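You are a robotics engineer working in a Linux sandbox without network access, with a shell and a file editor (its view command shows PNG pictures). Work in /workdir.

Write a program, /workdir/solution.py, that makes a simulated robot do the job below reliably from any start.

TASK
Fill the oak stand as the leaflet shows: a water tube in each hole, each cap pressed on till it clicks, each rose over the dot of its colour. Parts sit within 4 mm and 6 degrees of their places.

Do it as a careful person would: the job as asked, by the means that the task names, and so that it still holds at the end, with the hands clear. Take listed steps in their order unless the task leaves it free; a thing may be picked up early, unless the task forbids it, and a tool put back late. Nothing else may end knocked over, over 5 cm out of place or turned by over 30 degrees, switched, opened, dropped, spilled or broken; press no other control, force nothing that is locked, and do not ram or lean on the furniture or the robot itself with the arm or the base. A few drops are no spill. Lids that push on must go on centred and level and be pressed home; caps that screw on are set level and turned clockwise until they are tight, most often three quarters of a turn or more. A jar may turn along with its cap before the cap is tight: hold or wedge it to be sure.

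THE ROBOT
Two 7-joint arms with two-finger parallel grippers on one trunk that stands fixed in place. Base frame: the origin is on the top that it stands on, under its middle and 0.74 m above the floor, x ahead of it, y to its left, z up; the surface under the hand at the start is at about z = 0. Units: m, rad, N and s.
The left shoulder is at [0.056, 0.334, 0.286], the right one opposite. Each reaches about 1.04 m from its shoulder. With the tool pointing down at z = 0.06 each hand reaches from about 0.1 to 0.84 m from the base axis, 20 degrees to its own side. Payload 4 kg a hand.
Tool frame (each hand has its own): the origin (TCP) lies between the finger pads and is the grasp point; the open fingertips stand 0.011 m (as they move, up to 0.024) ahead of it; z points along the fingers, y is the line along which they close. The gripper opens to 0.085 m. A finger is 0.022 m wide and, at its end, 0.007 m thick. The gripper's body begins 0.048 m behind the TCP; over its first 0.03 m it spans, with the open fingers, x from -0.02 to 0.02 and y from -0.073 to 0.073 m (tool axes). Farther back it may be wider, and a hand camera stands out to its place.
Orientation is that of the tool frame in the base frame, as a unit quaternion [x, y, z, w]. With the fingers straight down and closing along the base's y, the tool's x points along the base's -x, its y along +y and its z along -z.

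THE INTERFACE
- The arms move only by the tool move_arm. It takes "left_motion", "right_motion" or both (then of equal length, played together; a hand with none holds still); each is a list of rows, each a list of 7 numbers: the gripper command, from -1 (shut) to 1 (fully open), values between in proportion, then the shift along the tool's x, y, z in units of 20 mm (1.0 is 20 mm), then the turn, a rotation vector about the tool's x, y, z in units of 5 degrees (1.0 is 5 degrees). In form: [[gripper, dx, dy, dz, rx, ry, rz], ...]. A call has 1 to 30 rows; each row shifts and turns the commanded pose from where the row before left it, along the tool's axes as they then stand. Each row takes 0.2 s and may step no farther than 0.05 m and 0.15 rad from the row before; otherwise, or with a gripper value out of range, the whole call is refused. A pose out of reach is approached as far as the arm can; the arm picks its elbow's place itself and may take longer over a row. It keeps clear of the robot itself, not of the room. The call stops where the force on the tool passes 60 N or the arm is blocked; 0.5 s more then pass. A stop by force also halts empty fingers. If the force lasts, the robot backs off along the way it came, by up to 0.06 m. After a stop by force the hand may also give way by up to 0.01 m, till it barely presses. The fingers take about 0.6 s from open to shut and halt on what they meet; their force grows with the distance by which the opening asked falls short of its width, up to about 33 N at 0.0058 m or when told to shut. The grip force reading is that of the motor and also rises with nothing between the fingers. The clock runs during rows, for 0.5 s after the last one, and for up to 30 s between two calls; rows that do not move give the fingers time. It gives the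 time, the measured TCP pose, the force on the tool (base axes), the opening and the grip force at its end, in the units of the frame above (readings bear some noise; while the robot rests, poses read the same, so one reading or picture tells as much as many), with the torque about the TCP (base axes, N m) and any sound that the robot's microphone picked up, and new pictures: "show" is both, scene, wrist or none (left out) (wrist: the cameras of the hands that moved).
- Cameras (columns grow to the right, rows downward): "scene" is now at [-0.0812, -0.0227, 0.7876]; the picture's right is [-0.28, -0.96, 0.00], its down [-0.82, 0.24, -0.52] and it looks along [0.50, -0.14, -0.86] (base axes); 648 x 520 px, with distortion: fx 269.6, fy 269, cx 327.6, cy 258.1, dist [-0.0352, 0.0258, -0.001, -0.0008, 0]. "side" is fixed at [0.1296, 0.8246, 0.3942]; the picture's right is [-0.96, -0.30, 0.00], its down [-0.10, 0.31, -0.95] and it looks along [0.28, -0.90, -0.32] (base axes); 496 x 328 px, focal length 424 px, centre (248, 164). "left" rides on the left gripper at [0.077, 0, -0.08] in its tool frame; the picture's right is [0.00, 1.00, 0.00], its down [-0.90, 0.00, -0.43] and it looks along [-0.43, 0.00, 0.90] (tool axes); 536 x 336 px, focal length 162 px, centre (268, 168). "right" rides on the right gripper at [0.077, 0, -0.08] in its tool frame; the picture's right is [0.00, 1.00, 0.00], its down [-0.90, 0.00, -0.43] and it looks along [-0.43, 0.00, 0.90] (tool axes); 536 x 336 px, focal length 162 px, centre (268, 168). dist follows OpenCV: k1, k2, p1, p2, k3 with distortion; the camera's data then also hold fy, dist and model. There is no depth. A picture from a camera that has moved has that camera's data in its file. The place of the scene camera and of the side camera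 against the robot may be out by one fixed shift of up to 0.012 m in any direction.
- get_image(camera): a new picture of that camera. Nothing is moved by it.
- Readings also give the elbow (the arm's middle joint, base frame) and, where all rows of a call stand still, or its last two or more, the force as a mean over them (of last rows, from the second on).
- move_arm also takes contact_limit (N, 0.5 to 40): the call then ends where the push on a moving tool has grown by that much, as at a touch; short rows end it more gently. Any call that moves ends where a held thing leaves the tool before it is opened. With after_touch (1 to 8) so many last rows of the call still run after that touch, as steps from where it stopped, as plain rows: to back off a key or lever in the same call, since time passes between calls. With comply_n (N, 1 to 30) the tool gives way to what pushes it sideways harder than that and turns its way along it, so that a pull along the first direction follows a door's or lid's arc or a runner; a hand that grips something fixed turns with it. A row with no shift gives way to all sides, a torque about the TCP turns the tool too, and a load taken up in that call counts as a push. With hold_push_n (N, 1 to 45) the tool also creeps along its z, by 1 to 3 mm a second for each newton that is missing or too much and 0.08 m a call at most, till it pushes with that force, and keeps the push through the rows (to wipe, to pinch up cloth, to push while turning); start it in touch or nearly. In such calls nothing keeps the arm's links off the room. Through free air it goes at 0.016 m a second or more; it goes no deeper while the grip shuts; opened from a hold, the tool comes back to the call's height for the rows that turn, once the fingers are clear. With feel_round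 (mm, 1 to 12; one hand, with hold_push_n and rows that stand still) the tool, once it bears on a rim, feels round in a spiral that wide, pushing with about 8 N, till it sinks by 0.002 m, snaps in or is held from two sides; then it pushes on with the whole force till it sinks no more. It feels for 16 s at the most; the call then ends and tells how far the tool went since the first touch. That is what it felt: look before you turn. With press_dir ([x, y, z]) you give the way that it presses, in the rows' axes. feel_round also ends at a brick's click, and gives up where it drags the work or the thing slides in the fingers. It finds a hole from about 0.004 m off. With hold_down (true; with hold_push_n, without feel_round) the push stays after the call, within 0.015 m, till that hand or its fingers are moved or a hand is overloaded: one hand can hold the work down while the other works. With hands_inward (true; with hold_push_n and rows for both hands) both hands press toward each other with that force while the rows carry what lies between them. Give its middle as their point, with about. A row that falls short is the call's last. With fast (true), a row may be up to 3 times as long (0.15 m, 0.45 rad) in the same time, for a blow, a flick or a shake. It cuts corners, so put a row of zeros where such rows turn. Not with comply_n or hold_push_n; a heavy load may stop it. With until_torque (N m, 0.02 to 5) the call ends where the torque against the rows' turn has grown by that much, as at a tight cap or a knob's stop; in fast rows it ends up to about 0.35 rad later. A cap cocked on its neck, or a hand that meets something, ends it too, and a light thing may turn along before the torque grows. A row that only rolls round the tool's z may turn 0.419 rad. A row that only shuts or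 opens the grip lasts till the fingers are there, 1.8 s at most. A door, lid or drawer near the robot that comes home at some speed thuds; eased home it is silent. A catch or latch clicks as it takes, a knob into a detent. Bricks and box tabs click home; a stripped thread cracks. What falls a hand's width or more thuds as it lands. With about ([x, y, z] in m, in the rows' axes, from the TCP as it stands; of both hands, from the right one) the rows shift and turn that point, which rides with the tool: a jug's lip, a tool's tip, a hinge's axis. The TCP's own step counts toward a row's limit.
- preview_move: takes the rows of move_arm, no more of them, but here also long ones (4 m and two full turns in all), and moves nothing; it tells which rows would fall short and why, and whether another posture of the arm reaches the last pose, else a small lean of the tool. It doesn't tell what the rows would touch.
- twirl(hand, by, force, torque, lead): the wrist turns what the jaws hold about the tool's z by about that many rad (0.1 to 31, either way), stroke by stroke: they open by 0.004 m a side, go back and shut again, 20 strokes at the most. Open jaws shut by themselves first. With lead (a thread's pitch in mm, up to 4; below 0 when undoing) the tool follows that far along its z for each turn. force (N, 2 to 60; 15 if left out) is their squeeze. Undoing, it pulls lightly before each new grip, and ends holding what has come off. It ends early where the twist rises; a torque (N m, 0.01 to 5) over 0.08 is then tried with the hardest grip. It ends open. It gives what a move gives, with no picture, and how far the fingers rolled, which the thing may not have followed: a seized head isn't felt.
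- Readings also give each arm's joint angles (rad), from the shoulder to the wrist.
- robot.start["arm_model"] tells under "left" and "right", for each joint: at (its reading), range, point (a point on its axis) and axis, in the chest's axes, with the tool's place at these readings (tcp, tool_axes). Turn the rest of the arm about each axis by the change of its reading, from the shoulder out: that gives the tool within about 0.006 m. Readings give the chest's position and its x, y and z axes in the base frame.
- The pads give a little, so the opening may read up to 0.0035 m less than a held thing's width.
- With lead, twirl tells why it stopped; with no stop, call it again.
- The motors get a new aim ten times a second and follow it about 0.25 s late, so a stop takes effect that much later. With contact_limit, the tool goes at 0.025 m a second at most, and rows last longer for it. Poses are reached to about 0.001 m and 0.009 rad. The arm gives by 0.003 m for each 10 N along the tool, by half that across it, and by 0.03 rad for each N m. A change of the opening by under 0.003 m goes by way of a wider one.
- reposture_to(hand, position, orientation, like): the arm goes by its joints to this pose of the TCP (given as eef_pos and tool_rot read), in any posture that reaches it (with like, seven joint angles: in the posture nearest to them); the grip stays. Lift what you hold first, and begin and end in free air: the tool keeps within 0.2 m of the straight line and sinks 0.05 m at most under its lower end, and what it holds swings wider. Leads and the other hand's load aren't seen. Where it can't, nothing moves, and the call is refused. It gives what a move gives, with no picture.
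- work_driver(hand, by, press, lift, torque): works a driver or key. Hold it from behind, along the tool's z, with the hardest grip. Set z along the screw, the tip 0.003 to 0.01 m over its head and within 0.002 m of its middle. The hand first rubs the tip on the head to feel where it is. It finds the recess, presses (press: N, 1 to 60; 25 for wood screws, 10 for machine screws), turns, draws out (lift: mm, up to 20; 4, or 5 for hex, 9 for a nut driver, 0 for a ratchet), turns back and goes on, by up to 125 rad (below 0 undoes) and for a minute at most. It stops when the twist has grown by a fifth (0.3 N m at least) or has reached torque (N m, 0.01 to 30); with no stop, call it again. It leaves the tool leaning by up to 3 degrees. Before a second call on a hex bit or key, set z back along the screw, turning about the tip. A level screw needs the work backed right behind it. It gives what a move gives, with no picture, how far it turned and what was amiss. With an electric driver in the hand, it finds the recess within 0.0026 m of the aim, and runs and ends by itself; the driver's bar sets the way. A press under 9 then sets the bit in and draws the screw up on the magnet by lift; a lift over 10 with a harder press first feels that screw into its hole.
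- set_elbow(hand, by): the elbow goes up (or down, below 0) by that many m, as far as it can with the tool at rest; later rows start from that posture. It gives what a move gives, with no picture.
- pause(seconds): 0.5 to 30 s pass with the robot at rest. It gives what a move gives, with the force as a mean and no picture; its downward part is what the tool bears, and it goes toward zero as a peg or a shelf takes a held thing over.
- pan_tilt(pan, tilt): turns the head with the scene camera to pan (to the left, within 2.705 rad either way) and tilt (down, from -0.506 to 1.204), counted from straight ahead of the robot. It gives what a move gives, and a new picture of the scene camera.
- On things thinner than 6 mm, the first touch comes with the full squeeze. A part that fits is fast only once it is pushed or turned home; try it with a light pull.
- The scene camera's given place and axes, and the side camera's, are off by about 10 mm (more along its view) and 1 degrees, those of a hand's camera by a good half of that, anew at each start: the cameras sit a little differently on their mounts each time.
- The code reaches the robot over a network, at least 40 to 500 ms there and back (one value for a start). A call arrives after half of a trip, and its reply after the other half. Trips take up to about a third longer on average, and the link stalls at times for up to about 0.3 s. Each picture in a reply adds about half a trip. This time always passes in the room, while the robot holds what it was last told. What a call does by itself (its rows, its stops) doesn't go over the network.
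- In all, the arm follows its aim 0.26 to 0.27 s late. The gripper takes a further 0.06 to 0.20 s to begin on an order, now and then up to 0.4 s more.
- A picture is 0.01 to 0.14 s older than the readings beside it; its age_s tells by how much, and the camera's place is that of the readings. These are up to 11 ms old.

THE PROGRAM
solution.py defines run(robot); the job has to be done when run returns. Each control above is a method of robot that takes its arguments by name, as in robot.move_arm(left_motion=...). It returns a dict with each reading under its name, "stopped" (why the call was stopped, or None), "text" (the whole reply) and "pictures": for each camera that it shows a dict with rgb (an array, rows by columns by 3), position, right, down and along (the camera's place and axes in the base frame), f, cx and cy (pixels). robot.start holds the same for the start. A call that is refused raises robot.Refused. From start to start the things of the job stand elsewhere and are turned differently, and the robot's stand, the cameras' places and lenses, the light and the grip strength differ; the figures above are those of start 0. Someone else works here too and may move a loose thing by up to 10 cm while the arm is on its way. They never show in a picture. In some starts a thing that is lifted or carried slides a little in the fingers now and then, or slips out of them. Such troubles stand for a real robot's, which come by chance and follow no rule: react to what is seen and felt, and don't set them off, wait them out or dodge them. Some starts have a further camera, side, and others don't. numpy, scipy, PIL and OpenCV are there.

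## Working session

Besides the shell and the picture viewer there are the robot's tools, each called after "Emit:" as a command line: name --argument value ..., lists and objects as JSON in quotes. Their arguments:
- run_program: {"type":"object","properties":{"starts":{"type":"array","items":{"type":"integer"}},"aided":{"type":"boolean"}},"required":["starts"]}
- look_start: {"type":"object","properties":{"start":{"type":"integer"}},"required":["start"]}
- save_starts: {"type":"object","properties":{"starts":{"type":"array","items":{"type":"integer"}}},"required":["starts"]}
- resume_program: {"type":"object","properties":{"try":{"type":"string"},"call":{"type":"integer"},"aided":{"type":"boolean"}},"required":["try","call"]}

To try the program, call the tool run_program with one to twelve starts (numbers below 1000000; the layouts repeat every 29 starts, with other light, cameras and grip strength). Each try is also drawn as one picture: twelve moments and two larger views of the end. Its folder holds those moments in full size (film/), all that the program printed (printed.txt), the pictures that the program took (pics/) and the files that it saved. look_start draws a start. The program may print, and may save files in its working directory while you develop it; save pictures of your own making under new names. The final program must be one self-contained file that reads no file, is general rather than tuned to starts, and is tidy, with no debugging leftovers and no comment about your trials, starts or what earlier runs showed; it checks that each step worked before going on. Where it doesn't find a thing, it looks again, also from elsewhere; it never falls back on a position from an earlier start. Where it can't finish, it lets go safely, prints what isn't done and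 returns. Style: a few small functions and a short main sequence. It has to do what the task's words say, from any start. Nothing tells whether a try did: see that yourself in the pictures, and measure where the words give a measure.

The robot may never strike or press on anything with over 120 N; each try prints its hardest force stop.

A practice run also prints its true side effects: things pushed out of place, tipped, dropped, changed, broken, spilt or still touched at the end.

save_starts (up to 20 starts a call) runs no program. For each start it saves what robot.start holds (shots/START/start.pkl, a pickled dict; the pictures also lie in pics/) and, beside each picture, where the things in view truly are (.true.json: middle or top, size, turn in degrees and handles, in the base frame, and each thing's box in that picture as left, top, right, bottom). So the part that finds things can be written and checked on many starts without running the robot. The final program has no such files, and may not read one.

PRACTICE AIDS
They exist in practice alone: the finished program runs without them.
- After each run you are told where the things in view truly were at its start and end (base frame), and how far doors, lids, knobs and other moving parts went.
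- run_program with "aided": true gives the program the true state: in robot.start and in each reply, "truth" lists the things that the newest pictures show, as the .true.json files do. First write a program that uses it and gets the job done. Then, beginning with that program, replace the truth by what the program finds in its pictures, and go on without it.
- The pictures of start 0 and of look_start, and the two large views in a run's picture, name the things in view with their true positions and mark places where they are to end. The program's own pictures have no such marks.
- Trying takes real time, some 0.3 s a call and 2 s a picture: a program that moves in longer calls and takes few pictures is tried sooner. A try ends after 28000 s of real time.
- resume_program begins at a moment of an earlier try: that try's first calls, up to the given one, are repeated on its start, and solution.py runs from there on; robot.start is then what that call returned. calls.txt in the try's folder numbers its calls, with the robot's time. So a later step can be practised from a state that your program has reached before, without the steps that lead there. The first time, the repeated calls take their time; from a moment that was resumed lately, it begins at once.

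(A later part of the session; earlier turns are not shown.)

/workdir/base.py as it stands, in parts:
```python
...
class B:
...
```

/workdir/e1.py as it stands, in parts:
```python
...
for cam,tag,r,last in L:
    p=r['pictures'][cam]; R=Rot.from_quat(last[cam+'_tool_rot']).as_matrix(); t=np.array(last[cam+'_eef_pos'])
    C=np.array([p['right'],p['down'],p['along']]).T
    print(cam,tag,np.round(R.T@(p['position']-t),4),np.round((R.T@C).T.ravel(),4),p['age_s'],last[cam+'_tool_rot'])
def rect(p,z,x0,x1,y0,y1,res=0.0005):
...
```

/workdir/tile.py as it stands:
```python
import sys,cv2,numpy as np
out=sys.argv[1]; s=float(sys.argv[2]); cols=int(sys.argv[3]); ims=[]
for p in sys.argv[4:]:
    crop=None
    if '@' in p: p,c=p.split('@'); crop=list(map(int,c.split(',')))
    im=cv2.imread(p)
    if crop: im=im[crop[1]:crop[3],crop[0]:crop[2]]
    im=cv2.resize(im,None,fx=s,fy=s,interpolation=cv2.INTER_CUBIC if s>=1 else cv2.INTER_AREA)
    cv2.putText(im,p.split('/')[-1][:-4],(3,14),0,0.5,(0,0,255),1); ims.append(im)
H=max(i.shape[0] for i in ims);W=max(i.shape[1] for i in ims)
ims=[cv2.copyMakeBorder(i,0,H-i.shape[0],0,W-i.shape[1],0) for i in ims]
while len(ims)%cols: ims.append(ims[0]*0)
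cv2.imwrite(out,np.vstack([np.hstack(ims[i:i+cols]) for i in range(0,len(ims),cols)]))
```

View /workdir/v/a.png

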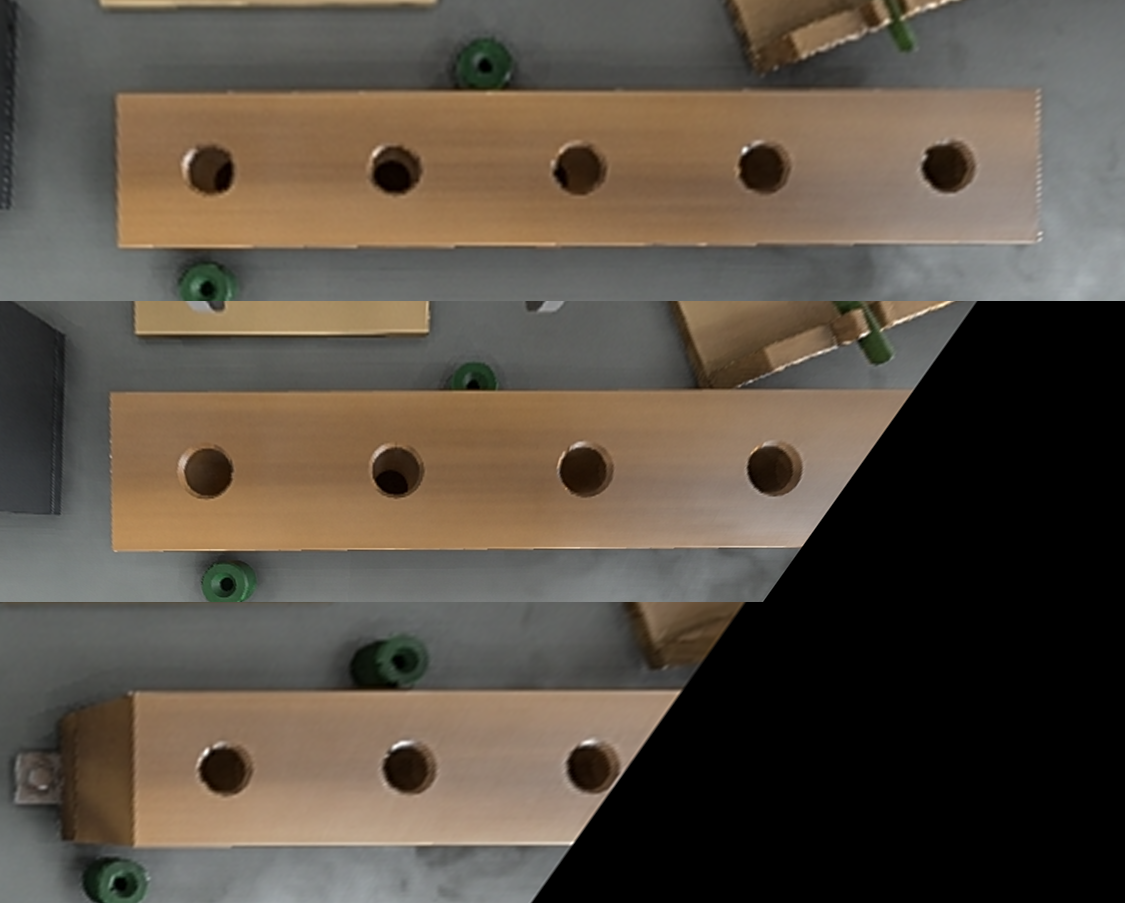

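```bash
cd /workdir; cat > core.py <<'E'
import cv2
import numpy as np
from scipy import ndimage
from scipy.optimize import least_squares, linear_sum_assignment
from scipy.spatial.transform import Rotation

X, Y, Z = np.eye(3)
STAND = np.array([0.06, 0.36, 0.06]); PITCH=0.072

def unit(v): return v / np.linalg.norm(v, axis=-1, keepdims=True)
def pose(position=(0, 0, 0), turn=(0, 0, 0)):
    T = np.eye(4); T[:3, :3], T[:3, 3] = Rotation.from_rotvec(turn).as_matrix(), position
    return T
def frame(position, x, y, z):
    T = np.eye(4); T[:3] = np.column_stack([x, y, z, position]); return T
def turn_of(T): return Rotation.from_matrix(T[:3, :3]).as_rotvec()
def put(T, points): return np.asarray(points) @ T[:3, :3].T + T[:3, 3]
inv=np.linalg.inv
def hand_pose(position, yaw=0., tilt=0.):
    return pose(position, Z*np.radians(yaw)) @ pose(turn=Y*np.radians(180+tilt))

class View:
    def __init__(self, picture, mount=None):
        self.given = frame(picture['position'], picture['right'], picture['down'], picture['along'])
        self.given[:3,:3]=Rotation.from_matrix(self.given[:3,:3]).as_matrix()
        self.mount = np.zeros(6) if mount is None else mount
        self.f, self.centre = picture['f'], np.array([picture['cx'], picture['cy']]) - 0.5
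        rgb = picture['rgb'].astype(np.float32)
        flat = rgb[::4, ::4].reshape(-1, 3)
        grey = flat[(flat.min(1) > 50) & (flat.max(1) < 220) & (np.ptp(flat, axis=1) < 0.22 * flat.max(1))]
        tint = np.median(grey / grey.mean(1, keepdims=True), axis=0)
        self.rgb = rgb / tint
        r, g, b = self.rgb.transpose(2, 0, 1)
        self.light, self.green, self.wood = (r + g + b) / 3, g - (r + b) / 2, r - b
    @property
    def pose(self): return self.given @ pose(self.mount[:3], self.mount[3:])
    def project(self, points):
        p = put(inv(self.pose), points)
        return p[..., :2] / np.maximum(p[..., 2:], 1e-4) * self.f + self.centre
    def sample(self, channel, uv, order=1):
        return ndimage.map_coordinates(channel, np.moveaxis(uv[..., ::-1], -1, 0), order=order, cval=np.nan)

def ground(z, step, x=(-0.05, 0.75), y=(-0.65, 0.65)):
    gx, gy = np.meshgrid(np.arange(*x, step), np.arange(*y, step), indexing='ij')
    return np.dstack([gx, gy, np.full_like(gx, z)])

def spot_stand(view):
    step=0.002
    grid = ground(STAND[2], step)
    uv = view.project(grid)
    light = np.log(view.sample(view.light, uv) + 10)
    wood = view.sample(view.wood/(view.light+10), uv)
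    r = np.hypot(*np.mgrid[-12:13, -12:13]) * step
    disc, ring = r < 0.007, (r > 0.014) & (r < 0.022)
    blur=lambda im,k: cv2.filter2D(np.nan_to_num(im), -1, k / k.sum())
    hole = np.clip(blur(light, ring) - blur(light, disc), 0, 0.8) * (blur((wood > 0.1).astype(float), ring) > 0.9)
    hole = cv2.dilate(hole, np.ones((3, 3)))+0.3*hole
    best = (0,)
    for yaw in np.radians(np.arange(-45, 46, 1)):
        total = sum(np.roll(hole, np.rint(k * PITCH / step * np.array([-np.sin(yaw), np.cos(yaw)])).astype(int), (0, 1)) for k in range(-2, 3))
        i = np.unravel_index(total.argmax(), total.shape)
        if total[i] > best[0]: best = (total[i], grid[i][0], grid[i][1], yaw)
    return best

def sweep(A, B, rolls=0):
    """Poses from A to B"""
    swing = Rotation.align_vectors([B[:3, 2]], [A[:3, 2]])[0].as_rotvec()
    roll = turn_of(inv(pose(turn=swing) @ A) @ B)[2] + 2 * np.pi * rolls
    return swing, roll

def between(A, B, step=0.03, turn=0.13, rolls=0):
    swing, roll = sweep(A, B, rolls)
    n = int(np.ceil(max(np.linalg.norm(B[:3, 3] - A[:3, 3]) / step, np.hypot(np.linalg.norm(swing), roll) / turn, 1)))
    out = []
    for s in np.arange(1, n + 1) / n:
        T = pose(turn=swing * s) @ A @ pose(turn=Z * roll * s)
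        T[:3, 3] = A[:3, 3] + (B[:3, 3] - A[:3, 3]) * s
        out.append(T)
    return out

class Arm:
    def __init__(self, robot, side):
        self.robot, self.side, self.reply, self.grip = robot, side, robot.start, 1.
        self.aim = self.pose
        self.mount = np.zeros(6)
    def read(self, name): return np.array(self.reply[f'{self.side}_{name}'])
    @property
    def pose(self): return pose(self.read('eef_pos'), Rotation.from_quat(self.read('tool_rot')).as_rotvec())
    def rows(self, path):
        steps = [inv(A) @ B for A, B in zip([self.aim] + path, path)]
        return [[self.grip, *(S[:3, 3] / 0.02).tolist(), *(np.degrees(turn_of(S)) / 5).tolist()] for S in steps]
    def preview(self, path):
        return self.robot.preview_move(**{self.side + '_motion': self.rows(path)})['text']
    def follow(self, path, show='none', **options):
        for i in range(0, len(path), 30):
            part = path[i:i + 30]
            self.reply = self.robot.move_arm(**{self.side + '_motion': self.rows(part)}, show=show if i+30>=len(path) else 'none', **options)
            self.aim = self.pose if self.reply['stopped'] else part[-1]
            if self.reply['stopped']: break
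        return self.reply
    def go(self, T, step=0.03, rolls=0, **options): return self.follow(between(self.aim, T, step, rolls=rolls), **options)
    def width(self, w, n=2):
        self.grip = float(np.clip(w / 0.0425 - 1, -1, 1)); self.follow([self.aim] * n)
    def look(self):
        self.follow([self.aim], show='wrist')
        return View(self.reply['pictures'][self.side], self.mount)
    def err(self):
        return np.round((self.pose[:3,3]-self.aim[:3,3])*1000,1), np.round(np.degrees(turn_of(self.pose@inv(self.aim))),2)
E
cat > dev.py <<'E'


class Logged:
    def __init__(self, robot):
        self.robot, self.start, self.Refused, self.log = robot, robot.start, robot.Refused, []
        self.keep('start', {}, robot.start)
    def keep(self, name, args, reply):
        r = dict(reply)
        r['pictures'] = {c: {k: v for k, v in p.items() if k != 'rgb'} for c, p in reply.get('pictures', {}).items()}
        self.log.append((name, args, r))
    def __getattr__(self, name):
        def call(**args):
            reply = getattr(self.robot, name)(**args)
            self.keep(name, args, reply)
            return reply
        return call

_run = run
def run(robot):
    import pickle
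    global LOG
    LOG = logged = Logged(robot)
    try:
        _run(logged)
    finally:
        pickle.dump(logged.log, open('log.pkl', 'wb'))
E
cat > e2.py <<'E'
from core import *
import pickle
for s in range(29):
    st=pickle.load(open(f'shots/{s}/start.pkl','rb'))
    print(s,[np.round(spot_stand(View(st['pictures'][c])),3).tolist() for c in ('left','right','scene')])
E
time python3 e2.py
```

```text
0 [[4.16, 0.212, -0.078, -0.052], [2.981, 0.424, -0.302, 0.384], [5.2, 0.202, -0.058, -0.017]]
1 [[1.561, 0.286, -0.118, -0.785], [5.177, 0.218, 0.018, 0.0], [5.2, 0.216, 0.018, -0.017]]
2 [[5.2, 0.26, -0.034, -0.035], [5.2, 0.266, -0.034, -0.017], [5.2, 0.27, -0.054, 0.0]]
3 [[1.693, 0.402, -0.088, 0.436], [5.189, 0.266, -0.038, -0.017], [5.2, 0.27, -0.04, -0.017]]
4 [[2.196, 0.404, -0.144, -0.017], [5.2, 0.214, -0.076, -0.017], [5.2, 0.204, -0.082, 0.0]]
5 [[5.095, 0.264, -0.016, -0.017], [5.16, 0.266, -0.034, 0.017], [5.2, 0.278, -0.028, -0.017]]
6 [[2.145, 0.474, -0.228, -0.367], [2.637, 0.454, -0.352, -0.314], [5.2, 0.206, -0.154, -0.017]]
7 [[4.734, 0.264, -0.134, 0.035], [2.771, 0.408, -0.352, 0.017], [5.2, 0.258, -0.116, -0.017]]
8 [[2.327, 0.36, -0.262, 0.384], [2.371, 0.3, -0.31, -0.087], [5.2, 0.116, -0.074, -0.017]]
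9 [[1.248, 0.328, -0.194, 0.541], [2.44, 0.318, -0.314, -0.157], [5.2, 0.186, -0.124, -0.017]]
10 [[5.144, 0.22, -0.12, 0.0], [5.073, 0.218, -0.134, 0.017], [5.2, 0.206, -0.122, -0.017]]
11 [[2.272, 0.456, -0.3, -0.367], [2.974, 0.46, -0.348, -0.297], [5.2, 0.27, -0.12, -0.017]]
12 [[3.12, 0.264, -0.132, -0.087], [3.167, 0.466, -0.358, -0.157], [5.079, 0.252, -0.126, -0.017]]
13 [[5.117, 0.272, -0.014, 0.0], [2.822, 0.384, -0.26, 0.14], [5.2, 0.278, -0.04, 0.0]]
14 [[1.813, 0.402, -0.364, -0.157], [5.2, 0.262, -0.138, 0.0], [5.2, 0.266, -0.13, -0.035]]
15 [[0.537, -0.05, 0.44, -0.785], [5.189, 0.268, 0.022, -0.017], [5.2, 0.262, 0.016, -0.017]]
16 [[2.017, 0.366, -0.246, 0.175], [3.021, 0.314, -0.412, 0.122], [5.2, 0.206, -0.134, -0.052]]
17 [[4.16, 0.264, -0.142, -0.017], [3.013, 0.372, -0.388, 0.035], [5.2, 0.27, -0.128, -0.017]]
18 [[4.093, 0.266, -0.12, 0.017], [5.2, 0.26, -0.128, -0.017], [5.2, 0.282, -0.154, -0.017]]
19 [[1.28, 0.636, 0.164, -0.087], [3.129, 0.394, -0.28, 0.175], [5.2, 0.204, -0.026, 0.0]]
20 [[2.649, 0.384, -0.298, -0.017], [3.564, 0.368, -0.402, -0.07], [5.2, 0.172, -0.198, -0.017]]
21 [[1.582, 0.314, -0.21, -0.559], [3.716, 0.292, -0.306, -0.035], [5.2, 0.11, -0.072, -0.017]]
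22 [[1.09, 0.448, -0.334, -0.349], [2.988, 0.45, -0.426, 0.209], [5.166, 0.27, -0.178, -0.017]]
23 [[5.185, 0.264, -0.02, -0.017], [2.745, 0.362, -0.29, 0.122], [5.2, 0.26, -0.02, 0.0]]
24 [[2.536, 0.264, -0.03, 0.0], [5.121, 0.26, -0.028, 0.017], [5.2, 0.264, -0.014, 0.0]]
25 [[1.845, 0.424, -0.344, -0.209], [5.2, 0.27, -0.132, -0.017], [5.2, 0.278, -0.128, -0.035]]
26 [[1.531, 0.404, -0.304, -0.506], [5.2, 0.17, -0.176, -0.017], [5.2, 0.16, -0.188, -0.017]]
27 [[1.744, 0.468, -0.196, -0.175], [2.315, 0.406, -0.15, 0.349], [5.2, 0.26, -0.072, -0.017]]
28 [[5.2, 0.27, -0.124, -0.017], [3.226, 0.498, -0.342, 0.209], [5.2, 0.27, -0.102, -0.035]]
real	0m6.472s
user	0m6.203s
sys	0m0.423s
```

```bash
cd /workdir; cat > body.py <<'E'
def run(robot):
    arms={s:Arm(robot,s) for s in ('left','right')}
    _,cx,cy,yaw=spot_stand(View(robot.start['pictures']['scene']))
    def park(a,sg): a.go(hand_pose([0.33,sg*0.38,0.3],sg*30))
    for a,sg in zip(arms.values(),(1,-1)): park(a,sg)
    for a,sg in zip(arms.values(),(1,-1)):
        for dx,dy,z,yw,tl in [(0.12,0.25,0.24,0,0),(0.08,0.06,0.2,0,0),(0.14,0.0,0.18,0,30),(0.06,0.1,0.17,70,25),(0.04,-0.03,0.17,90,-15),(-0.0,0.03,0.18,160,20),(0.02,0.05,0.17,30,-10)]:
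            T=hand_pose([max(cx,0.17)+dx,cy+sg*dy,z],sg*yw,tl)
            p=between(a.aim,T)
            t=a.preview(p)
            if 'every' not in t: print(t); continue
            a.follow(p); e=a.err(); a.look(); e2=a.err(); robot.get_image(camera=a.side)
            print(a.side,dx,dy,yw,tl,e,e2,a.read('joint angles'))
        if robot.start['left_eef_pos'][0]==0.3853:
            for d in [(0.0005,0,0)]*4+[(0,0.0005,0)]*4+[(0,0,0)]*2+[(-0.001,0,0)]*3:
                a.follow([pose(d)@a.aim]); print(d,a.err(),a.reply[a.side+'_force'])
        park(a,sg)
E
cat core.py body.py dev.py > solution.py
```

```text
(no output)
```

Emit:
run_program --starts '[0,8,6,20]' --aided true

```text
start 0: the program ran to its end; ended at 91 s after 86 calls; force stops 0; side effects: none; picture: runs/005_start0/film.png
truly, at the start (base frame, m): water tube middle [0.23, 0.304, 0.045], turned -92.0 degrees; single rose middle [0.435, -0.399, 0.027], turned -69.0 degrees; water tube middle [0.228, 0.248, 0.045], turned -92.0 degrees; single rose middle [0.353, -0.188, 0.026], turned -62.0 degrees; water tube middle [0.225, 0.193, 0.045], turned -92.0 degrees; single rose middle [0.462, -0.468, 0.027], turned -67.0 degrees; water tube middle [0.285, 0.274, 0.045], turned -92.0 degrees; single rose middle [0.382, -0.262, 0.027], turned -70.0 degrees; water tube middle [0.282, 0.218, 0.045], turned -92.0 degrees; single rose middle [0.408, -0.33, 0.029], turned -65.0 degrees; pierced cap middle [0.165, 0.078, 0.007], turned 11.0 degrees; pierced cap middle [0.438, 0.048, 0.007], turned 144.0 degrees; pierced cap middle [0.354, 0.212, 0.007], turned 131.0 degrees; pierced cap middle [0.152, 0.278, 0.007], turned 107.0 degrees; pierced cap middle [0.268, -0.052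, 0.007], turned 12.0 degrees; stem rest middle [0.415, -0.328, 0.018], turned -69.0 degrees
truly, at the end (base frame, m): water tube middle [0.23, 0.304, 0.045], turned -92.0 degrees; single rose middle [0.435, -0.399, 0.027], turned -69.0 degrees; water tube middle [0.228, 0.248, 0.045], turned -92.0 degrees; single rose middle [0.353, -0.188, 0.026], turned -62.0 degrees; water tube middle [0.225, 0.193, 0.045], turned -92.0 degrees; single rose middle [0.462, -0.468, 0.027], turned -67.0 degrees; water tube middle [0.285, 0.274, 0.045], turned -92.0 degrees; single rose middle [0.382, -0.262, 0.027], turned -70.0 degrees; water tube middle [0.282, 0.218, 0.045], turned -92.0 degrees; single rose middle [0.408, -0.33, 0.029], turned -65.0 degrees; pierced cap middle [0.165, 0.078, 0.007], turned 11.0 degrees; pierced cap middle [0.438, 0.048, 0.007], turned 144.0 degrees; pierced cap middle [0.354, 0.212, 0.007], turned 131.0 degrees; pierced cap middle [0.152, 0.278, 0.007], turned 107.0 degrees; pierced cap middle [0.268, -0.052, 0.007], turned 12.0 degrees; stem rest middle [0.415, -0.328, 0.018], turned -69.0 degrees
0 0 (array([ 0.1,  0.2, -0.6]), array([-0.11,  0.11,  0.11])) (array([ 0.2, -0. , -0.2]), array([-0.11, -0.  , -0.  ])) [-3.700e-01 -1.000e-02 -4.430e-01  2.103e+00 -3.000e-03  1.047e+00
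  3.072e+00]
right 0.08 0.06 0 0 (array([-0.2,  0.9,  0.1]), array([-0.34,  0.11, -0.  ])) (array([0.1, 0.5, 0.2]), array([-0.11, -0.  , -0.  ])) [ 0.133  0.206 -0.73   2.07   0.173  0.925  2.187]
right 0.14 0.0 0 30 (array([-0.3, -0.3, -0.2]), array([ 0.  ,  0.16, -0.  ])) (array([-0.3, -0.6,  0. ]), array([ 0.  ,  0.13, -0.  ])) [ 0.164  0.756 -0.684  1.497  0.087  1.41   2.321]
right 0.06 0.1 70 25 (array([-0.3, -0.1, -0.7]), array([-0.2 , -0.02, -0.14])) (array([-0. , -0. , -0.7]), array([-0.19, -0.09,  0.18])) [-0.333  0.197 -0.602  2.334 -0.482  0.745  2.033]
right 0.04 -0.03 90 -15 (array([ 0.8, -0.4, -1.2]), array([-0.11, -0.2 , -0.3 ])) (array([ 0.4, -0.2, -1.6]), array([-0.03, -0.1 , -0.15])) [ 1.007  0.449 -0.162  1.81   0.192  1.136  0.305]
right -0.0 0.03 160 20 (array([ 0.1, -0.9, -0.5]), array([ 0.2 ,  0.15, -0.08])) (array([ 0.3, -1. , -0.5]), array([ 0.07,  0.25, -0.09])) [ 1.335  0.003 -0.017  2.416  0.532  0.597 -1.431]
right 0.02 0.05 30 -10 (array([ 0.4, -0. , -0.2]), array([-0.1 , -0.06,  0.33])) (array([ 0.3, -0.1, -0.4]), array([-0.09, -0.06,  0.22])) [ 1.091  0.14  -0.045  2.243  0.257  0.791  1.302]
(0.0005, 0, 0) (array([-0.2, -0.1, -0.3]), array([-0.09, -0.06,  0.22])) [-0.4, -0.1, -0.3]
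(0.0005, 0, 0) (array([ 0.3, -0.6, -0.3]), array([-0.09, -0.06,  0.22])) [-0.1, -0.3, -0.7]
(0.0005, 0, 0) (array([-0.3, -0.7, -0.4]), array([-0.09, -0.06,  0.22])) [0.3, -0.1, -0.1]
(0.0005, 0, 0) (array([ 0.6,  0.2, -0.3]), array([-0.09, -0.06,  0.22])) [-0.5, -0.2, -0.4]
(0, 0.0005, 0) (array([ 0.4, -0.4, -0.4]), array([-0.09, -0.06,  0.22])) [-0.6, 0.0, -0.3]
(0, 0.0005, 0) (array([ 0.4, -0.9, -0.4]), array([-0.09, -0.06,  0.22])) [0.3, 0.7, -0.8]
(0, 0.0005, 0) (array([ 0.8, -0.5, -1.6]), array([-0.09, -0.06,  0.22])) [-0.3, 0.1, 0.3]
(0, 0.0005, 0) (array([ 0.8, -1.1, -1.4]), array([-0.09, -0.06,  0.22])) [0.3, -0.9, 0.2]
(0, 0, 0) (array([ 0.8, -1.1, -1.5]), array([-0.09, -0.06,  0.22])) [0.5, 0.2, -0.4]
(0, 0, 0) (array([ 0.8, -1.1, -1.5]), array([-0.09, -0.06,  0.22])) [-0.3, 0.8, 0.2]
(-0.001, 0, 0) (array([ 0.4, -0.4, -0.3]), array([-0.09, -0.06,  0.22])) [0.4, 0.0, 0.6]
(-0.001, 0, 0) (array([ 0.4, -0.2, -1.4]), array([-0.2 , -0.04,  0.21])) [-0.3, -0.1, -0.8]
(-0.001, 0, 0) (array([ 0.1, -0. , -0.7]), array([-0.09, -0.06,  0.22])) [-0.5, -0.3, 0.3]

start 8: the program ran to its end; ended at 67 s after 60 calls; force stops 0; side effects: none; picture: runs/005_start8/film.png
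truly, at the start (base frame, m): water tube middle [0.175, 0.329, 0.045], turned -96.0 degrees; single rose middle [0.343, -0.382, 0.027], turned -95.0 degrees; water tube middle [0.169, 0.274, 0.045], turned -96.0 degrees; single rose middle [0.364, -0.157, 0.026], turned -88.0 degrees; water tube middle [0.164, 0.218, 0.045], turned -96.0 degrees; single rose middle [0.336, -0.456, 0.027], turned -94.0 degrees; water tube middle [0.228, 0.296, 0.045], turned -96.0 degrees; single rose middle [0.357, -0.237, 0.027], turned -97.0 degrees; water tube middle [0.222, 0.24, 0.045], turned -96.0 degrees; single rose middle [0.35, -0.309, 0.029], turned -92.0 degrees; pierced cap middle [0.012, 0.138, 0.007], turned 14.0 degrees; pierced cap middle [0.324, 0.245, 0.007], turned 130.0 degrees; pierced cap middle [0.284, 0.186, 0.007], turned -14.0 degrees; pierced cap middle [0.063, 0.401, 0.007], turned -88.0 degrees; pierced cap middle [0.317, 0.299, 0.007], turned -24.0 degrees; leaflet middle [0.467, 0.116, 0.133], turned -90.0 degrees
truly, at the end (base frame, m): water tube middle [0.175, 0.329, 0.045], turned -96.0 degrees; single rose middle [0.343, -0.382, 0.027], turned -95.0 degrees; water tube middle [0.169, 0.274, 0.045], turned -96.0 degrees; single rose middle [0.364, -0.157, 0.026], turned -88.0 degrees; water tube middle [0.164, 0.218, 0.045], turned -96.0 degrees; single rose middle [0.336, -0.456, 0.027], turned -94.0 degrees; water tube middle [0.228, 0.296, 0.045], turned -96.0 degrees; single rose middle [0.357, -0.237, 0.027], turned -97.0 degrees; water tube middle [0.222, 0.24, 0.045], turned -96.0 degrees; single rose middle [0.35, -0.309, 0.029], turned -92.0 degrees; pierced cap middle [0.012, 0.138, 0.007], turned 14.0 degrees; pierced cap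 middle [0.324, 0.245, 0.007], turned 130.0 degrees; pierced cap middle [0.284, 0.186, 0.007], turned -14.0 degrees; pierced cap middle [0.063, 0.401, 0.007], turned -88.0 degrees; pierced cap middle [0.317, 0.299, 0.007], turned -24.0 degrees; stem rest middle [0.357, -0.31, 0.018], turned -95.0 degrees
, -0.5]), array([ 0.  ,  0.  , -0.11])) [-0.698  0.223 -1.468  2.058  0.255  1.073  2.251]
left 0.08 0.06 0 0 (array([-0.4, -0.1, -1.4]), array([0.23, 0.  , 0.  ])) (array([-0.6,  0.3, -0.8]), array([ 0.  ,  0.  , -0.11])) [ 0.358  0.524 -1.026  1.824  0.506  1.084  1.571]
left 0.14 0.0 0 30 (array([-0.7,  0.8, -0.9]), array([ 0.22,  0.38, -0.06])) (array([-0.7,  0.8, -0.7]), array([ 0.11,  0.16, -0.03])) [ 0.33   1.    -1.03   1.25   0.326  1.484  1.904]
left 0.06 0.1 70 25 (array([ 0.6,  0.6, -0.2]), array([ 0.11, -0.05,  0.31])) (array([-0.3,  0.6, -0.4]), array([-0.02,  0.1 ,  0.13])) [-0.127  0.391 -1.04   2.246 -0.101  0.478  1.162]
left 0.04 -0.03 90 -15 (array([-0.3, -0.9,  0.8]), array([0.11, 0.16, 0.02])) (array([-0.5, -0.4,  0.3]), array([ 0.02,  0.09, -0.07])) [ 1.045  0.709 -0.428  1.388  0.318  1.374  0.051]
left -0.0 0.03 160 20 (array([-0.3, -0.6,  0.6]), array([-0.19,  0.15, -0.04])) (array([ 0. , -0.7,  0.2]), array([-0.07,  0.13, -0.02])) [ 1.482  0.276 -0.065  2.07   0.52   0.733 -1.573]
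left 0.02 0.05 30 -10 (array([ 0.7, -0.6,  0.1]), array([ 0.03,  0.16, -0.22])) (array([ 0.5, -0.6,  0. ]), array([-0.1 ,  0.11,  0.02])) [ 0.894  0.445 -0.623  1.892  0.489  1.014  0.852]
right 0.12 0.25 0 0 (array([-0.8,  1. ,  0.4]), array([ 0.  ,  0.11, -0.11])) (array([-0.7,  1. ,  0.1]), array([ 0.  ,  0.11, -0.23])) [ 0.353 -0.117  0.293  2.197  0.038  1.059  3.06 ]
right 0.08 0.06 0 0 (array([-1.1, -0.6, -0.2]), array([-0.11,  0.11, -0.23])) (array([-1., -1.,  0.]), array([ 0.  ,  0.11, -0.23])) [ 0.67   0.066 -0.131  2.178  0.009  0.897  2.332]
right 0.14 0.0 0 30 (array([ 0.2, -0. ,  0.5]), array([0.14, 0.02, 0.08])) (array([-0.2, -0.3,  0.3]), array([ 0.14, -0.09,  0.08])) [ 0.503  0.576 -0.087  1.648 -0.239  1.368  2.66 ]
right 0.06 0.1 70 25 (array([0.8, 0.3, 0.2]), array([ 0.2 , -0.03, -0.17])) (array([0.5, 0.3, 0.1]), array([0.05, 0.05, 0.12])) [ 0.269  0.079  0.129  2.438 -0.614  0.824  2.251]
right 0.04 -0.03 90 -15 (array([-0.2, -0.2,  0.1]), array([-0.03, -0.22,  0.19])) (array([-0.1, -0.3,  0.2]), array([ 0.13, -0.22,  0.19])) [1.377 0.386 0.26  1.911 0.019 1.091 0.44 ]
right -0.0 0.03 160 20 (array([ 0. , -0.3,  0.4]), array([0.15, 0.01, 0.39])) (array([ 0. , -0.1,  0.5]), array([ 0.11,  0.02, -0.1 ])) [ 1.792 -0.054  0.272  2.468  0.562  0.665 -1.609]
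right 0.02 0.05 30 -10 (array([-0.1, -0.4,  0.3]), array([-0.03,  0.16,  0.22])) (array([ 0. , -0.5, -0.2]), array([-0.02,  0.15,  0.11])) [1.545 0.075 0.349 2.323 0.206 0.785 1.276]

start 6: the program ran to its end; ended at 64 s after 57 calls; force stops 0; side effects: none; picture: runs/005_start6/film.png
truly, at the start (base frame, m): water tube middle [0.26, 0.251, 0.045], turned -85.0 degrees; single rose middle [0.417, -0.439, 0.027], turned -109.0 degrees; water tube middle [0.265, 0.195, 0.045], turned -85.0 degrees; single rose middle [0.49, -0.224, 0.026], turned -102.0 degrees; water tube middle [0.269, 0.139, 0.045], turned -85.0 degrees; single rose middle [0.393, -0.509, 0.027], turned -107.0 degrees; water tube middle [0.319, 0.228, 0.045], turned -85.0 degrees; single rose middle [0.464, -0.3, 0.027], turned -110.0 degrees; water tube middle [0.323, 0.172, 0.045], turned -85.0 degrees; single rose middle [0.441, -0.369, 0.029], turned -105.0 degrees; pierced cap middle [0.128, 0.078, 0.007], turned -63.0 degrees; pierced cap middle [0.097, 0.183, 0.007], turned -63.0 degrees; pierced cap middle [0.419, 0.034, 0.007], turned 91.0 degrees; pierced cap middle [0.388, 0.174, 0.007], turned 171.0 degrees; pierced cap middle [0.323, 0.324, 0.007], turned 42.0 degrees; leaflet middle [0.56, 0.069, 0.133], turned -89.0 degrees
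truly, at the end (base frame, m): water tube middle [0.26, 0.251, 0.045], turned -85.0 degrees; single rose middle [0.417, -0.439, 0.027], turned -109.0 degrees; water tube middle [0.265, 0.195, 0.045], turned -85.0 degrees; single rose middle [0.49, -0.224, 0.026], turned -102.0 degrees; water tube middle [0.269, 0.139, 0.045], turned -85.0 degrees; single rose middle [0.393, -0.509, 0.027], turned -107.0 degrees; water tube middle [0.319, 0.228, 0.045], turned -85.0 degrees; single rose middle [0.464, -0.3, 0.027], turned -110.0 degrees; water tube middle [0.323, 0.172, 0.045], turned -85.0 degrees; single rose middle [0.441, -0.369, 0.029], turned -105.0 degrees; pierced cap middle [0.128, 0.078, 0.007], turned -63.0 degrees; pierced cap middle [0.097, 0.183, 0.007], turned -63.0 degrees; pierced cap middle [0.419, 0.034, 0.007], turned 91.0 degrees; pierced cap middle [0.388, 0.174, 0.007], turned 171.0 degrees; pierced cap middle [0.323, 0.324, 0.007], turned 42.0 degrees; stem rest middle [0.447, -0.371, 0.018], turned -109.0 degrees
left 0.08 0.06 0 0 (array([ 0.7,  0.3, -1.9]), array([0.23, 0.11, 0.  ])) (array([ 0.5,  0.4, -0.7]), array([-0.11,  0.  , -0.  ])) [ 0.635  0.611 -0.723  1.536  0.428  1.155  1.7  ]
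left 0.14 0.0 0 30 (array([-0.8,  0.7,  1.4]), array([-0.03,  0.16, -0.11])) (array([-0.6,  0.8,  0.5]), array([ 0.11,  0.16, -0.03])) [ 0.585  1.087 -0.789  0.81   0.213  1.67   2.019]
left 0.06 0.1 70 25 (array([-0.2, -0.1,  0.6]), array([ 0.04, -0.02, -0.01])) (array([-0.5, -0.1,  0.7]), array([ 0.04, -0.02, -0.01])) [ 0.284  0.454 -0.698  2.012 -0.162  0.543  1.154]
left 0.04 -0.03 90 -15 (array([-0.8, -0.3,  1. ]), array([-0.22, -0.01,  0.08])) (array([-1.5, -0.1,  0.4]), array([-0.22,  0.17, -0.06])) [ 1.183  0.876 -0.199  0.99   0.211  1.543  0.208]
left -0.0 0.03 160 20 (array([1.1, 0.2, 0.2]), array([-0.22,  0.04,  0.08])) (array([ 0.9,  0.3, -0.2]), array([-0.07,  0.02, -0.12])) [ 1.611  0.431  0.216  1.826  0.318  0.747 -1.288]
left 0.02 0.05 30 -10 (array([-0.4, -0.1,  0.2]), array([-0.17, -0.02, -0.13])) (array([-0.3, -0.1,  0.1]), array([-0.17, -0.02, -0.13])) [ 1.047  0.574 -0.417  1.613  0.436  1.098  0.99 ]
right 0.12 0.25 0 0 (array([-0.4,  0.2, -0.8]), array([0.11, 0.  , 0.  ])) (array([-0.4, -0. , -0.6]), array([ 0.  ,  0.11, -0.11])) [ 1.354 -0.262  1.421  2.114  0.291  1.086  3.061]
right 0.08 0.06 0 0 (array([-2.1, -0.6, -0.3]), array([-0.23,  0.  , -0.11])) (array([-1.2, -0.8,  0. ]), array([ 0.11,  0.11, -0.11])) [ 1.855 -0.045  1.389  2.258  0.054  0.892  2.639]
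right 0.14 0.0 0 30 (array([ 1. , -0. , -0.6]), array([-0.11,  0.13,  0.03])) (array([ 1. , -0.3, -0.4]), array([-0.03, -0.09, -0.11])) [ 0.675  0.593  0.461  1.674 -0.361  1.468  3.06 ]
right 0.06 0.1 70 25 (array([-0.2, -0.4,  1. ]), array([ 0.02,  0.1 , -0.13])) (array([ 0.1, -0.1,  0.8]), array([-0.06,  0.13,  0.05])) [ 0.45   0.176  0.735  2.354 -0.552  1.014  2.595]
right 0.04 -0.03 90 -15 (array([-0.6,  1.4,  0.7]), array([-0.11, -0.34, -0.12])) (array([-0.2,  0.7,  0.4]), array([ 0.14, -0.25, -0.05])) [ 1.684  0.36   0.89   2.089 -0.112  1.011  0.836]
right hand would fall short: row 11 (row 11: joint 4 at its end (1 is at the shoulder); short by 0.008 m and 0.122 rad; no clear posture reaches the last pose from here; it does with the tool turned by [-0.227, -0.087, -0.087] rad about the base axes)
right 0.02 0.05 30 -10 (array([-0.8, -0.9,  0.4]), array([ 0.15, -0.01,  0.35])) (array([-0.6, -1. ,  0.5]), array([ 0.16, -0.01,  0.24])) [ 1.669 -0.093  0.726  2.464  0.346  0.757  1.424]

start 20: the program ran to its end; ended at 73 s after 57 calls; force stops 0; side effects: none; picture: runs/005_start20/film.png
truly, at the start (base frame, m): water tube middle [0.177, 0.222, 0.045], turned -55.0 degrees; single rose middle [0.341, -0.492, 0.027], turned -94.0 degrees; water tube middle [0.209, 0.176, 0.045], turned -55.0 degrees; single rose middle [0.356, -0.265, 0.026], turned -87.0 degrees; water tube middle [0.241, 0.13, 0.045], turned -55.0 degrees; single rose middle [0.335, -0.566, 0.027], turned -93.0 degrees; water tube middle [0.239, 0.231, 0.045], turned -55.0 degrees; single rose middle [0.351, -0.345, 0.027], turned -95.0 degrees; water tube middle [0.271, 0.185, 0.045], turned -55.0 degrees; single rose middle [0.346, -0.418, 0.029],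 turned -91.0 degrees; pierced cap middle [0.228, -0.134, 0.007], turned -61.0 degrees; pierced cap middle [0.367, -0.029, 0.007], turned -142.0 degrees; pierced cap middle [0.378, 0.075, 0.007], turned 108.0 degrees; pierced cap middle [0.384, 0.194, 0.007], turned -62.0 degrees; pierced cap middle [0.326, 0.05, 0.009], turned 122.0 degrees; leaflet middle [0.521, 0.034, 0.133], turned -91.0 degrees
truly, at the end (base frame, m): water tube middle [0.177, 0.222, 0.045], turned -55.0 degrees; single rose middle [0.341, -0.492, 0.027], turned -94.0 degrees; water tube middle [0.209, 0.176, 0.045], turned -55.0 degrees; single rose middle [0.356, -0.265, 0.026], turned -87.0 degrees; water tube middle [0.241, 0.13, 0.045], turned -55.0 degrees; single rose middle [0.335, -0.566, 0.027], turned -93.0 degrees; water tube middle [0.239, 0.231, 0.045], turned -55.0 degrees; single rose middle [0.351, -0.345, 0.027], turned -95.0 degrees; water tube middle [0.271, 0.185, 0.045], turned -55.0 degrees; single rose middle [0.346, -0.418, 0.029], turned -91.0 degrees; pierced cap middle [0.228, -0.134, 0.007], turned -61.0 degrees; pierced cap middle [0.367, -0.029, 0.007], turned -142.0 degrees; pierced cap middle [0.378, 0.075, 0.007], turned 108.0 degrees; pierced cap middle [0.384, 0.194, 0.007], turned -62.0 degrees; pierced cap middle [0.326, 0.05, 0.009], turned 122.0 degrees; stem rest middle [0.353, -0.419, 0.018], turned -94.0 degrees
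141  1.093  2.11 ]
left 0.08 0.06 0 0 (array([-0.3,  0.2, -2. ]), array([-0.  , -0.11,  0.11])) (array([-0.6,  0.5, -1.7]), array([-0.11, -0.11,  0.11])) [ 0.88   0.613 -0.506  1.45   0.311  1.157  1.707]
left 0.14 0.0 0 30 (array([ 0.5, -0.2, -0.1]), array([ 0.22,  0.02, -0.06])) (array([ 0.5, -0.2, -0.2]), array([ 0.19,  0.02, -0.17])) [ 0.742  1.084 -0.592  0.719  0.052  1.676  2.026]
left 0.06 0.1 70 25 (array([ 1.2, -1.1, -0.9]), array([-0.05, -0.05,  0.16])) (array([ 1.1, -1.3, -1. ]), array([ 0.13,  0.04, -0.03])) [ 0.599  0.433 -0.471  1.977 -0.304  0.524  1.159]
left 0.04 -0.03 90 -15 (array([ 1.5, -0.9, -0.2]), array([ 0.21,  0.09, -0.07])) (array([ 1.8, -0.7,  0.2]), array([ 0.11,  0.18, -0.14])) [1.358 0.972 0.08  0.768 0.002 1.658 0.267]
left -0.0 0.03 160 20 (array([1.2, 0.3, 0.2]), array([-0.32,  0.17,  0.06])) (array([ 1.2,  0.3, -0.3]), array([-0.19,  0.15, -0.04])) [ 1.901  0.545  0.546  1.696  0.045  0.801 -1.122]
left 0.02 0.05 30 -10 (array([ 1.8, -0.1,  0.9]), array([ 0.16,  0.06, -0.07])) (array([ 1.7, -0.2,  0.8]), array([0.14, 0.06, 0.15])) [ 1.304  0.616 -0.152  1.477  0.274  1.14   1.059]
right 0.12 0.25 0 0 (array([ 0.7,  0.4, -1. ]), array([0.11, 0.11, 0.11])) (array([ 0.8,  0.5, -0.7]), array([-0.11,  0.23,  0.  ])) [-1.646  0.721 -1.895  2.096  0.691  1.379  2.635]
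right 0.08 0.06 0 0 (array([ 0.6, -0.5,  0.4]), array([-0.34,  0.11, -0.  ])) (array([ 1.1, -0.8,  0.6]), array([ 0.  ,  0.11, -0.  ])) [-1.255  0.337 -1.873  2.309  0.391  0.976  2.279]
right 0.14 0.0 0 30 (array([-0.2,  1. ,  0.3]), array([0.03, 0.13, 0.11])) (array([-0.4,  0.9,  0.2]), array([0.03, 0.02, 0.11])) [-0.368  0.785 -1.126  1.799  0.344  1.396  2.243]
right 0.06 0.1 70 25 (array([-0.4, -0.7,  0. ]), array([0.12, 0.  , 0.01])) (array([-0.2, -0.6,  0. ]), array([0.11, 0.15, 0.13])) [-1.393  0.323 -1.19   2.363 -0.093  0.89   2.175]
right 0.04 -0.03 90 -15 (array([0.3, 0.9, 0.9]), array([-0.36,  0.1 ,  0.15])) (array([0.9, 1.5, 0.9]), array([-0.03,  0.26,  0.13])) [-1.121 -0.721 -1.491  2.189 -0.513  1.176  1.501]
right hand would fall short: row 8, 9, 10, 11 (row 8: joint 4 at its end (1 is at the shoulder); short by 0.004 m and 0.07 rad; no clear posture reaches the last pose from here; it does with the tool turned by [-0.227, 0.122, -0.07] rad about the base axes)
right 0.02 0.05 30 -10 (array([ 0.4, -0.4,  2.6]), array([-0.  ,  0.14, -0.14])) (array([ 0.4, -0.3,  2.6]), array([ 0.03,  0.25, -0.15])) [-0.62  -0.51  -0.913  2.529 -0.37   0.848  2.599]
```

```bash
cd /workdir; ls runs/005_start8/pics | head -12; cat > load.py <<'E'
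import pickle,cv2,numpy as np,os
def load(run):
    L=pickle.load(open(f'/workdir/runs/{run}/log.pkl','rb'))
    return L
def pic(run,L,i,cam,off=0):
    p=dict(L[i][2]['pictures'][cam]); p['rgb']=cv2.imread(f'/workdir/runs/{run}/pics/{i+off:03d}_{cam}.png')[...,::-1].copy(); return p
E
cat > e3.py <<'E'
from core import *
from load import *
np.set_printoptions(precision=4,suppress=True,linewidth=150)
for run in ['005_start8','005_start6']:
  L=load(run)
  for cam in ('left','right'):
    M=[];D=[]
    for i,(n,a,r) in enumerate(L):
        if cam in r['pictures'] and n=='move_arm':
            v=View(pic(run,L,i,cam)); v2=View(pic(run,L,i+1,cam))
            T=pose(r[cam+'_eef_pos'],Rotation.from_quat(r[cam+'_tool_rot']).as_rotvec())
            m=inv(T)@v.pose; M.append([*m[:3,3],*turn_of(m)]); d=inv(v.pose)@v2.pose; D.append([*d[:3,3],*turn_of(d)])
    print(run,cam,np.mean(M,0),np.std(M,0),np.std(D,0))
E
python3 e3.py; P=runs/005_start8/pics; python3 tile.py v/a.png 0.9 3 $(ls $P/*_left.png | sed -n '2~2p' | head -6) $(ls $P/*_right.png | sed -n '2~2p'| head -6)
```

```text
000_left.json
000_left.png
000_right.json
000_right.png
000_scene.json
000_scene.png
000_side.json
000_side.png
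006_left.json
006_left.png
007_left.json
007_left.png[ WARN:0@0.317] global loadsave.cpp:275 findDecoder imread_('/workdir/runs/005_start8/pics/005_left.png'): can't open/read file: check file path/integrity
Traceback (most recent call last):
  File "/workdir/e3.py", line 10, in <module>
    v=View(pic(run,L,i,cam)); v2=View(pic(run,L,i+1,cam))
           ~~~^^^^^^^^^^^^^
  File "/workdir/load.py", line 6, in pic
    p=dict(L[i][2]['pictures'][cam]); p['rgb']=cv2.imread(f'/workdir/runs/{run}/pics/{i+off:03d}_{cam}.png')[...,::-1].copy(); return p
                                               ~~~~~~~~~~~~~~~~~~~~~~~~~~~~~~~~~~~~~~~~~~~~~~~~~~~~~~~~~~~~~^^^^^^^^^^
TypeError: 'NoneType' object is not subscriptable
```

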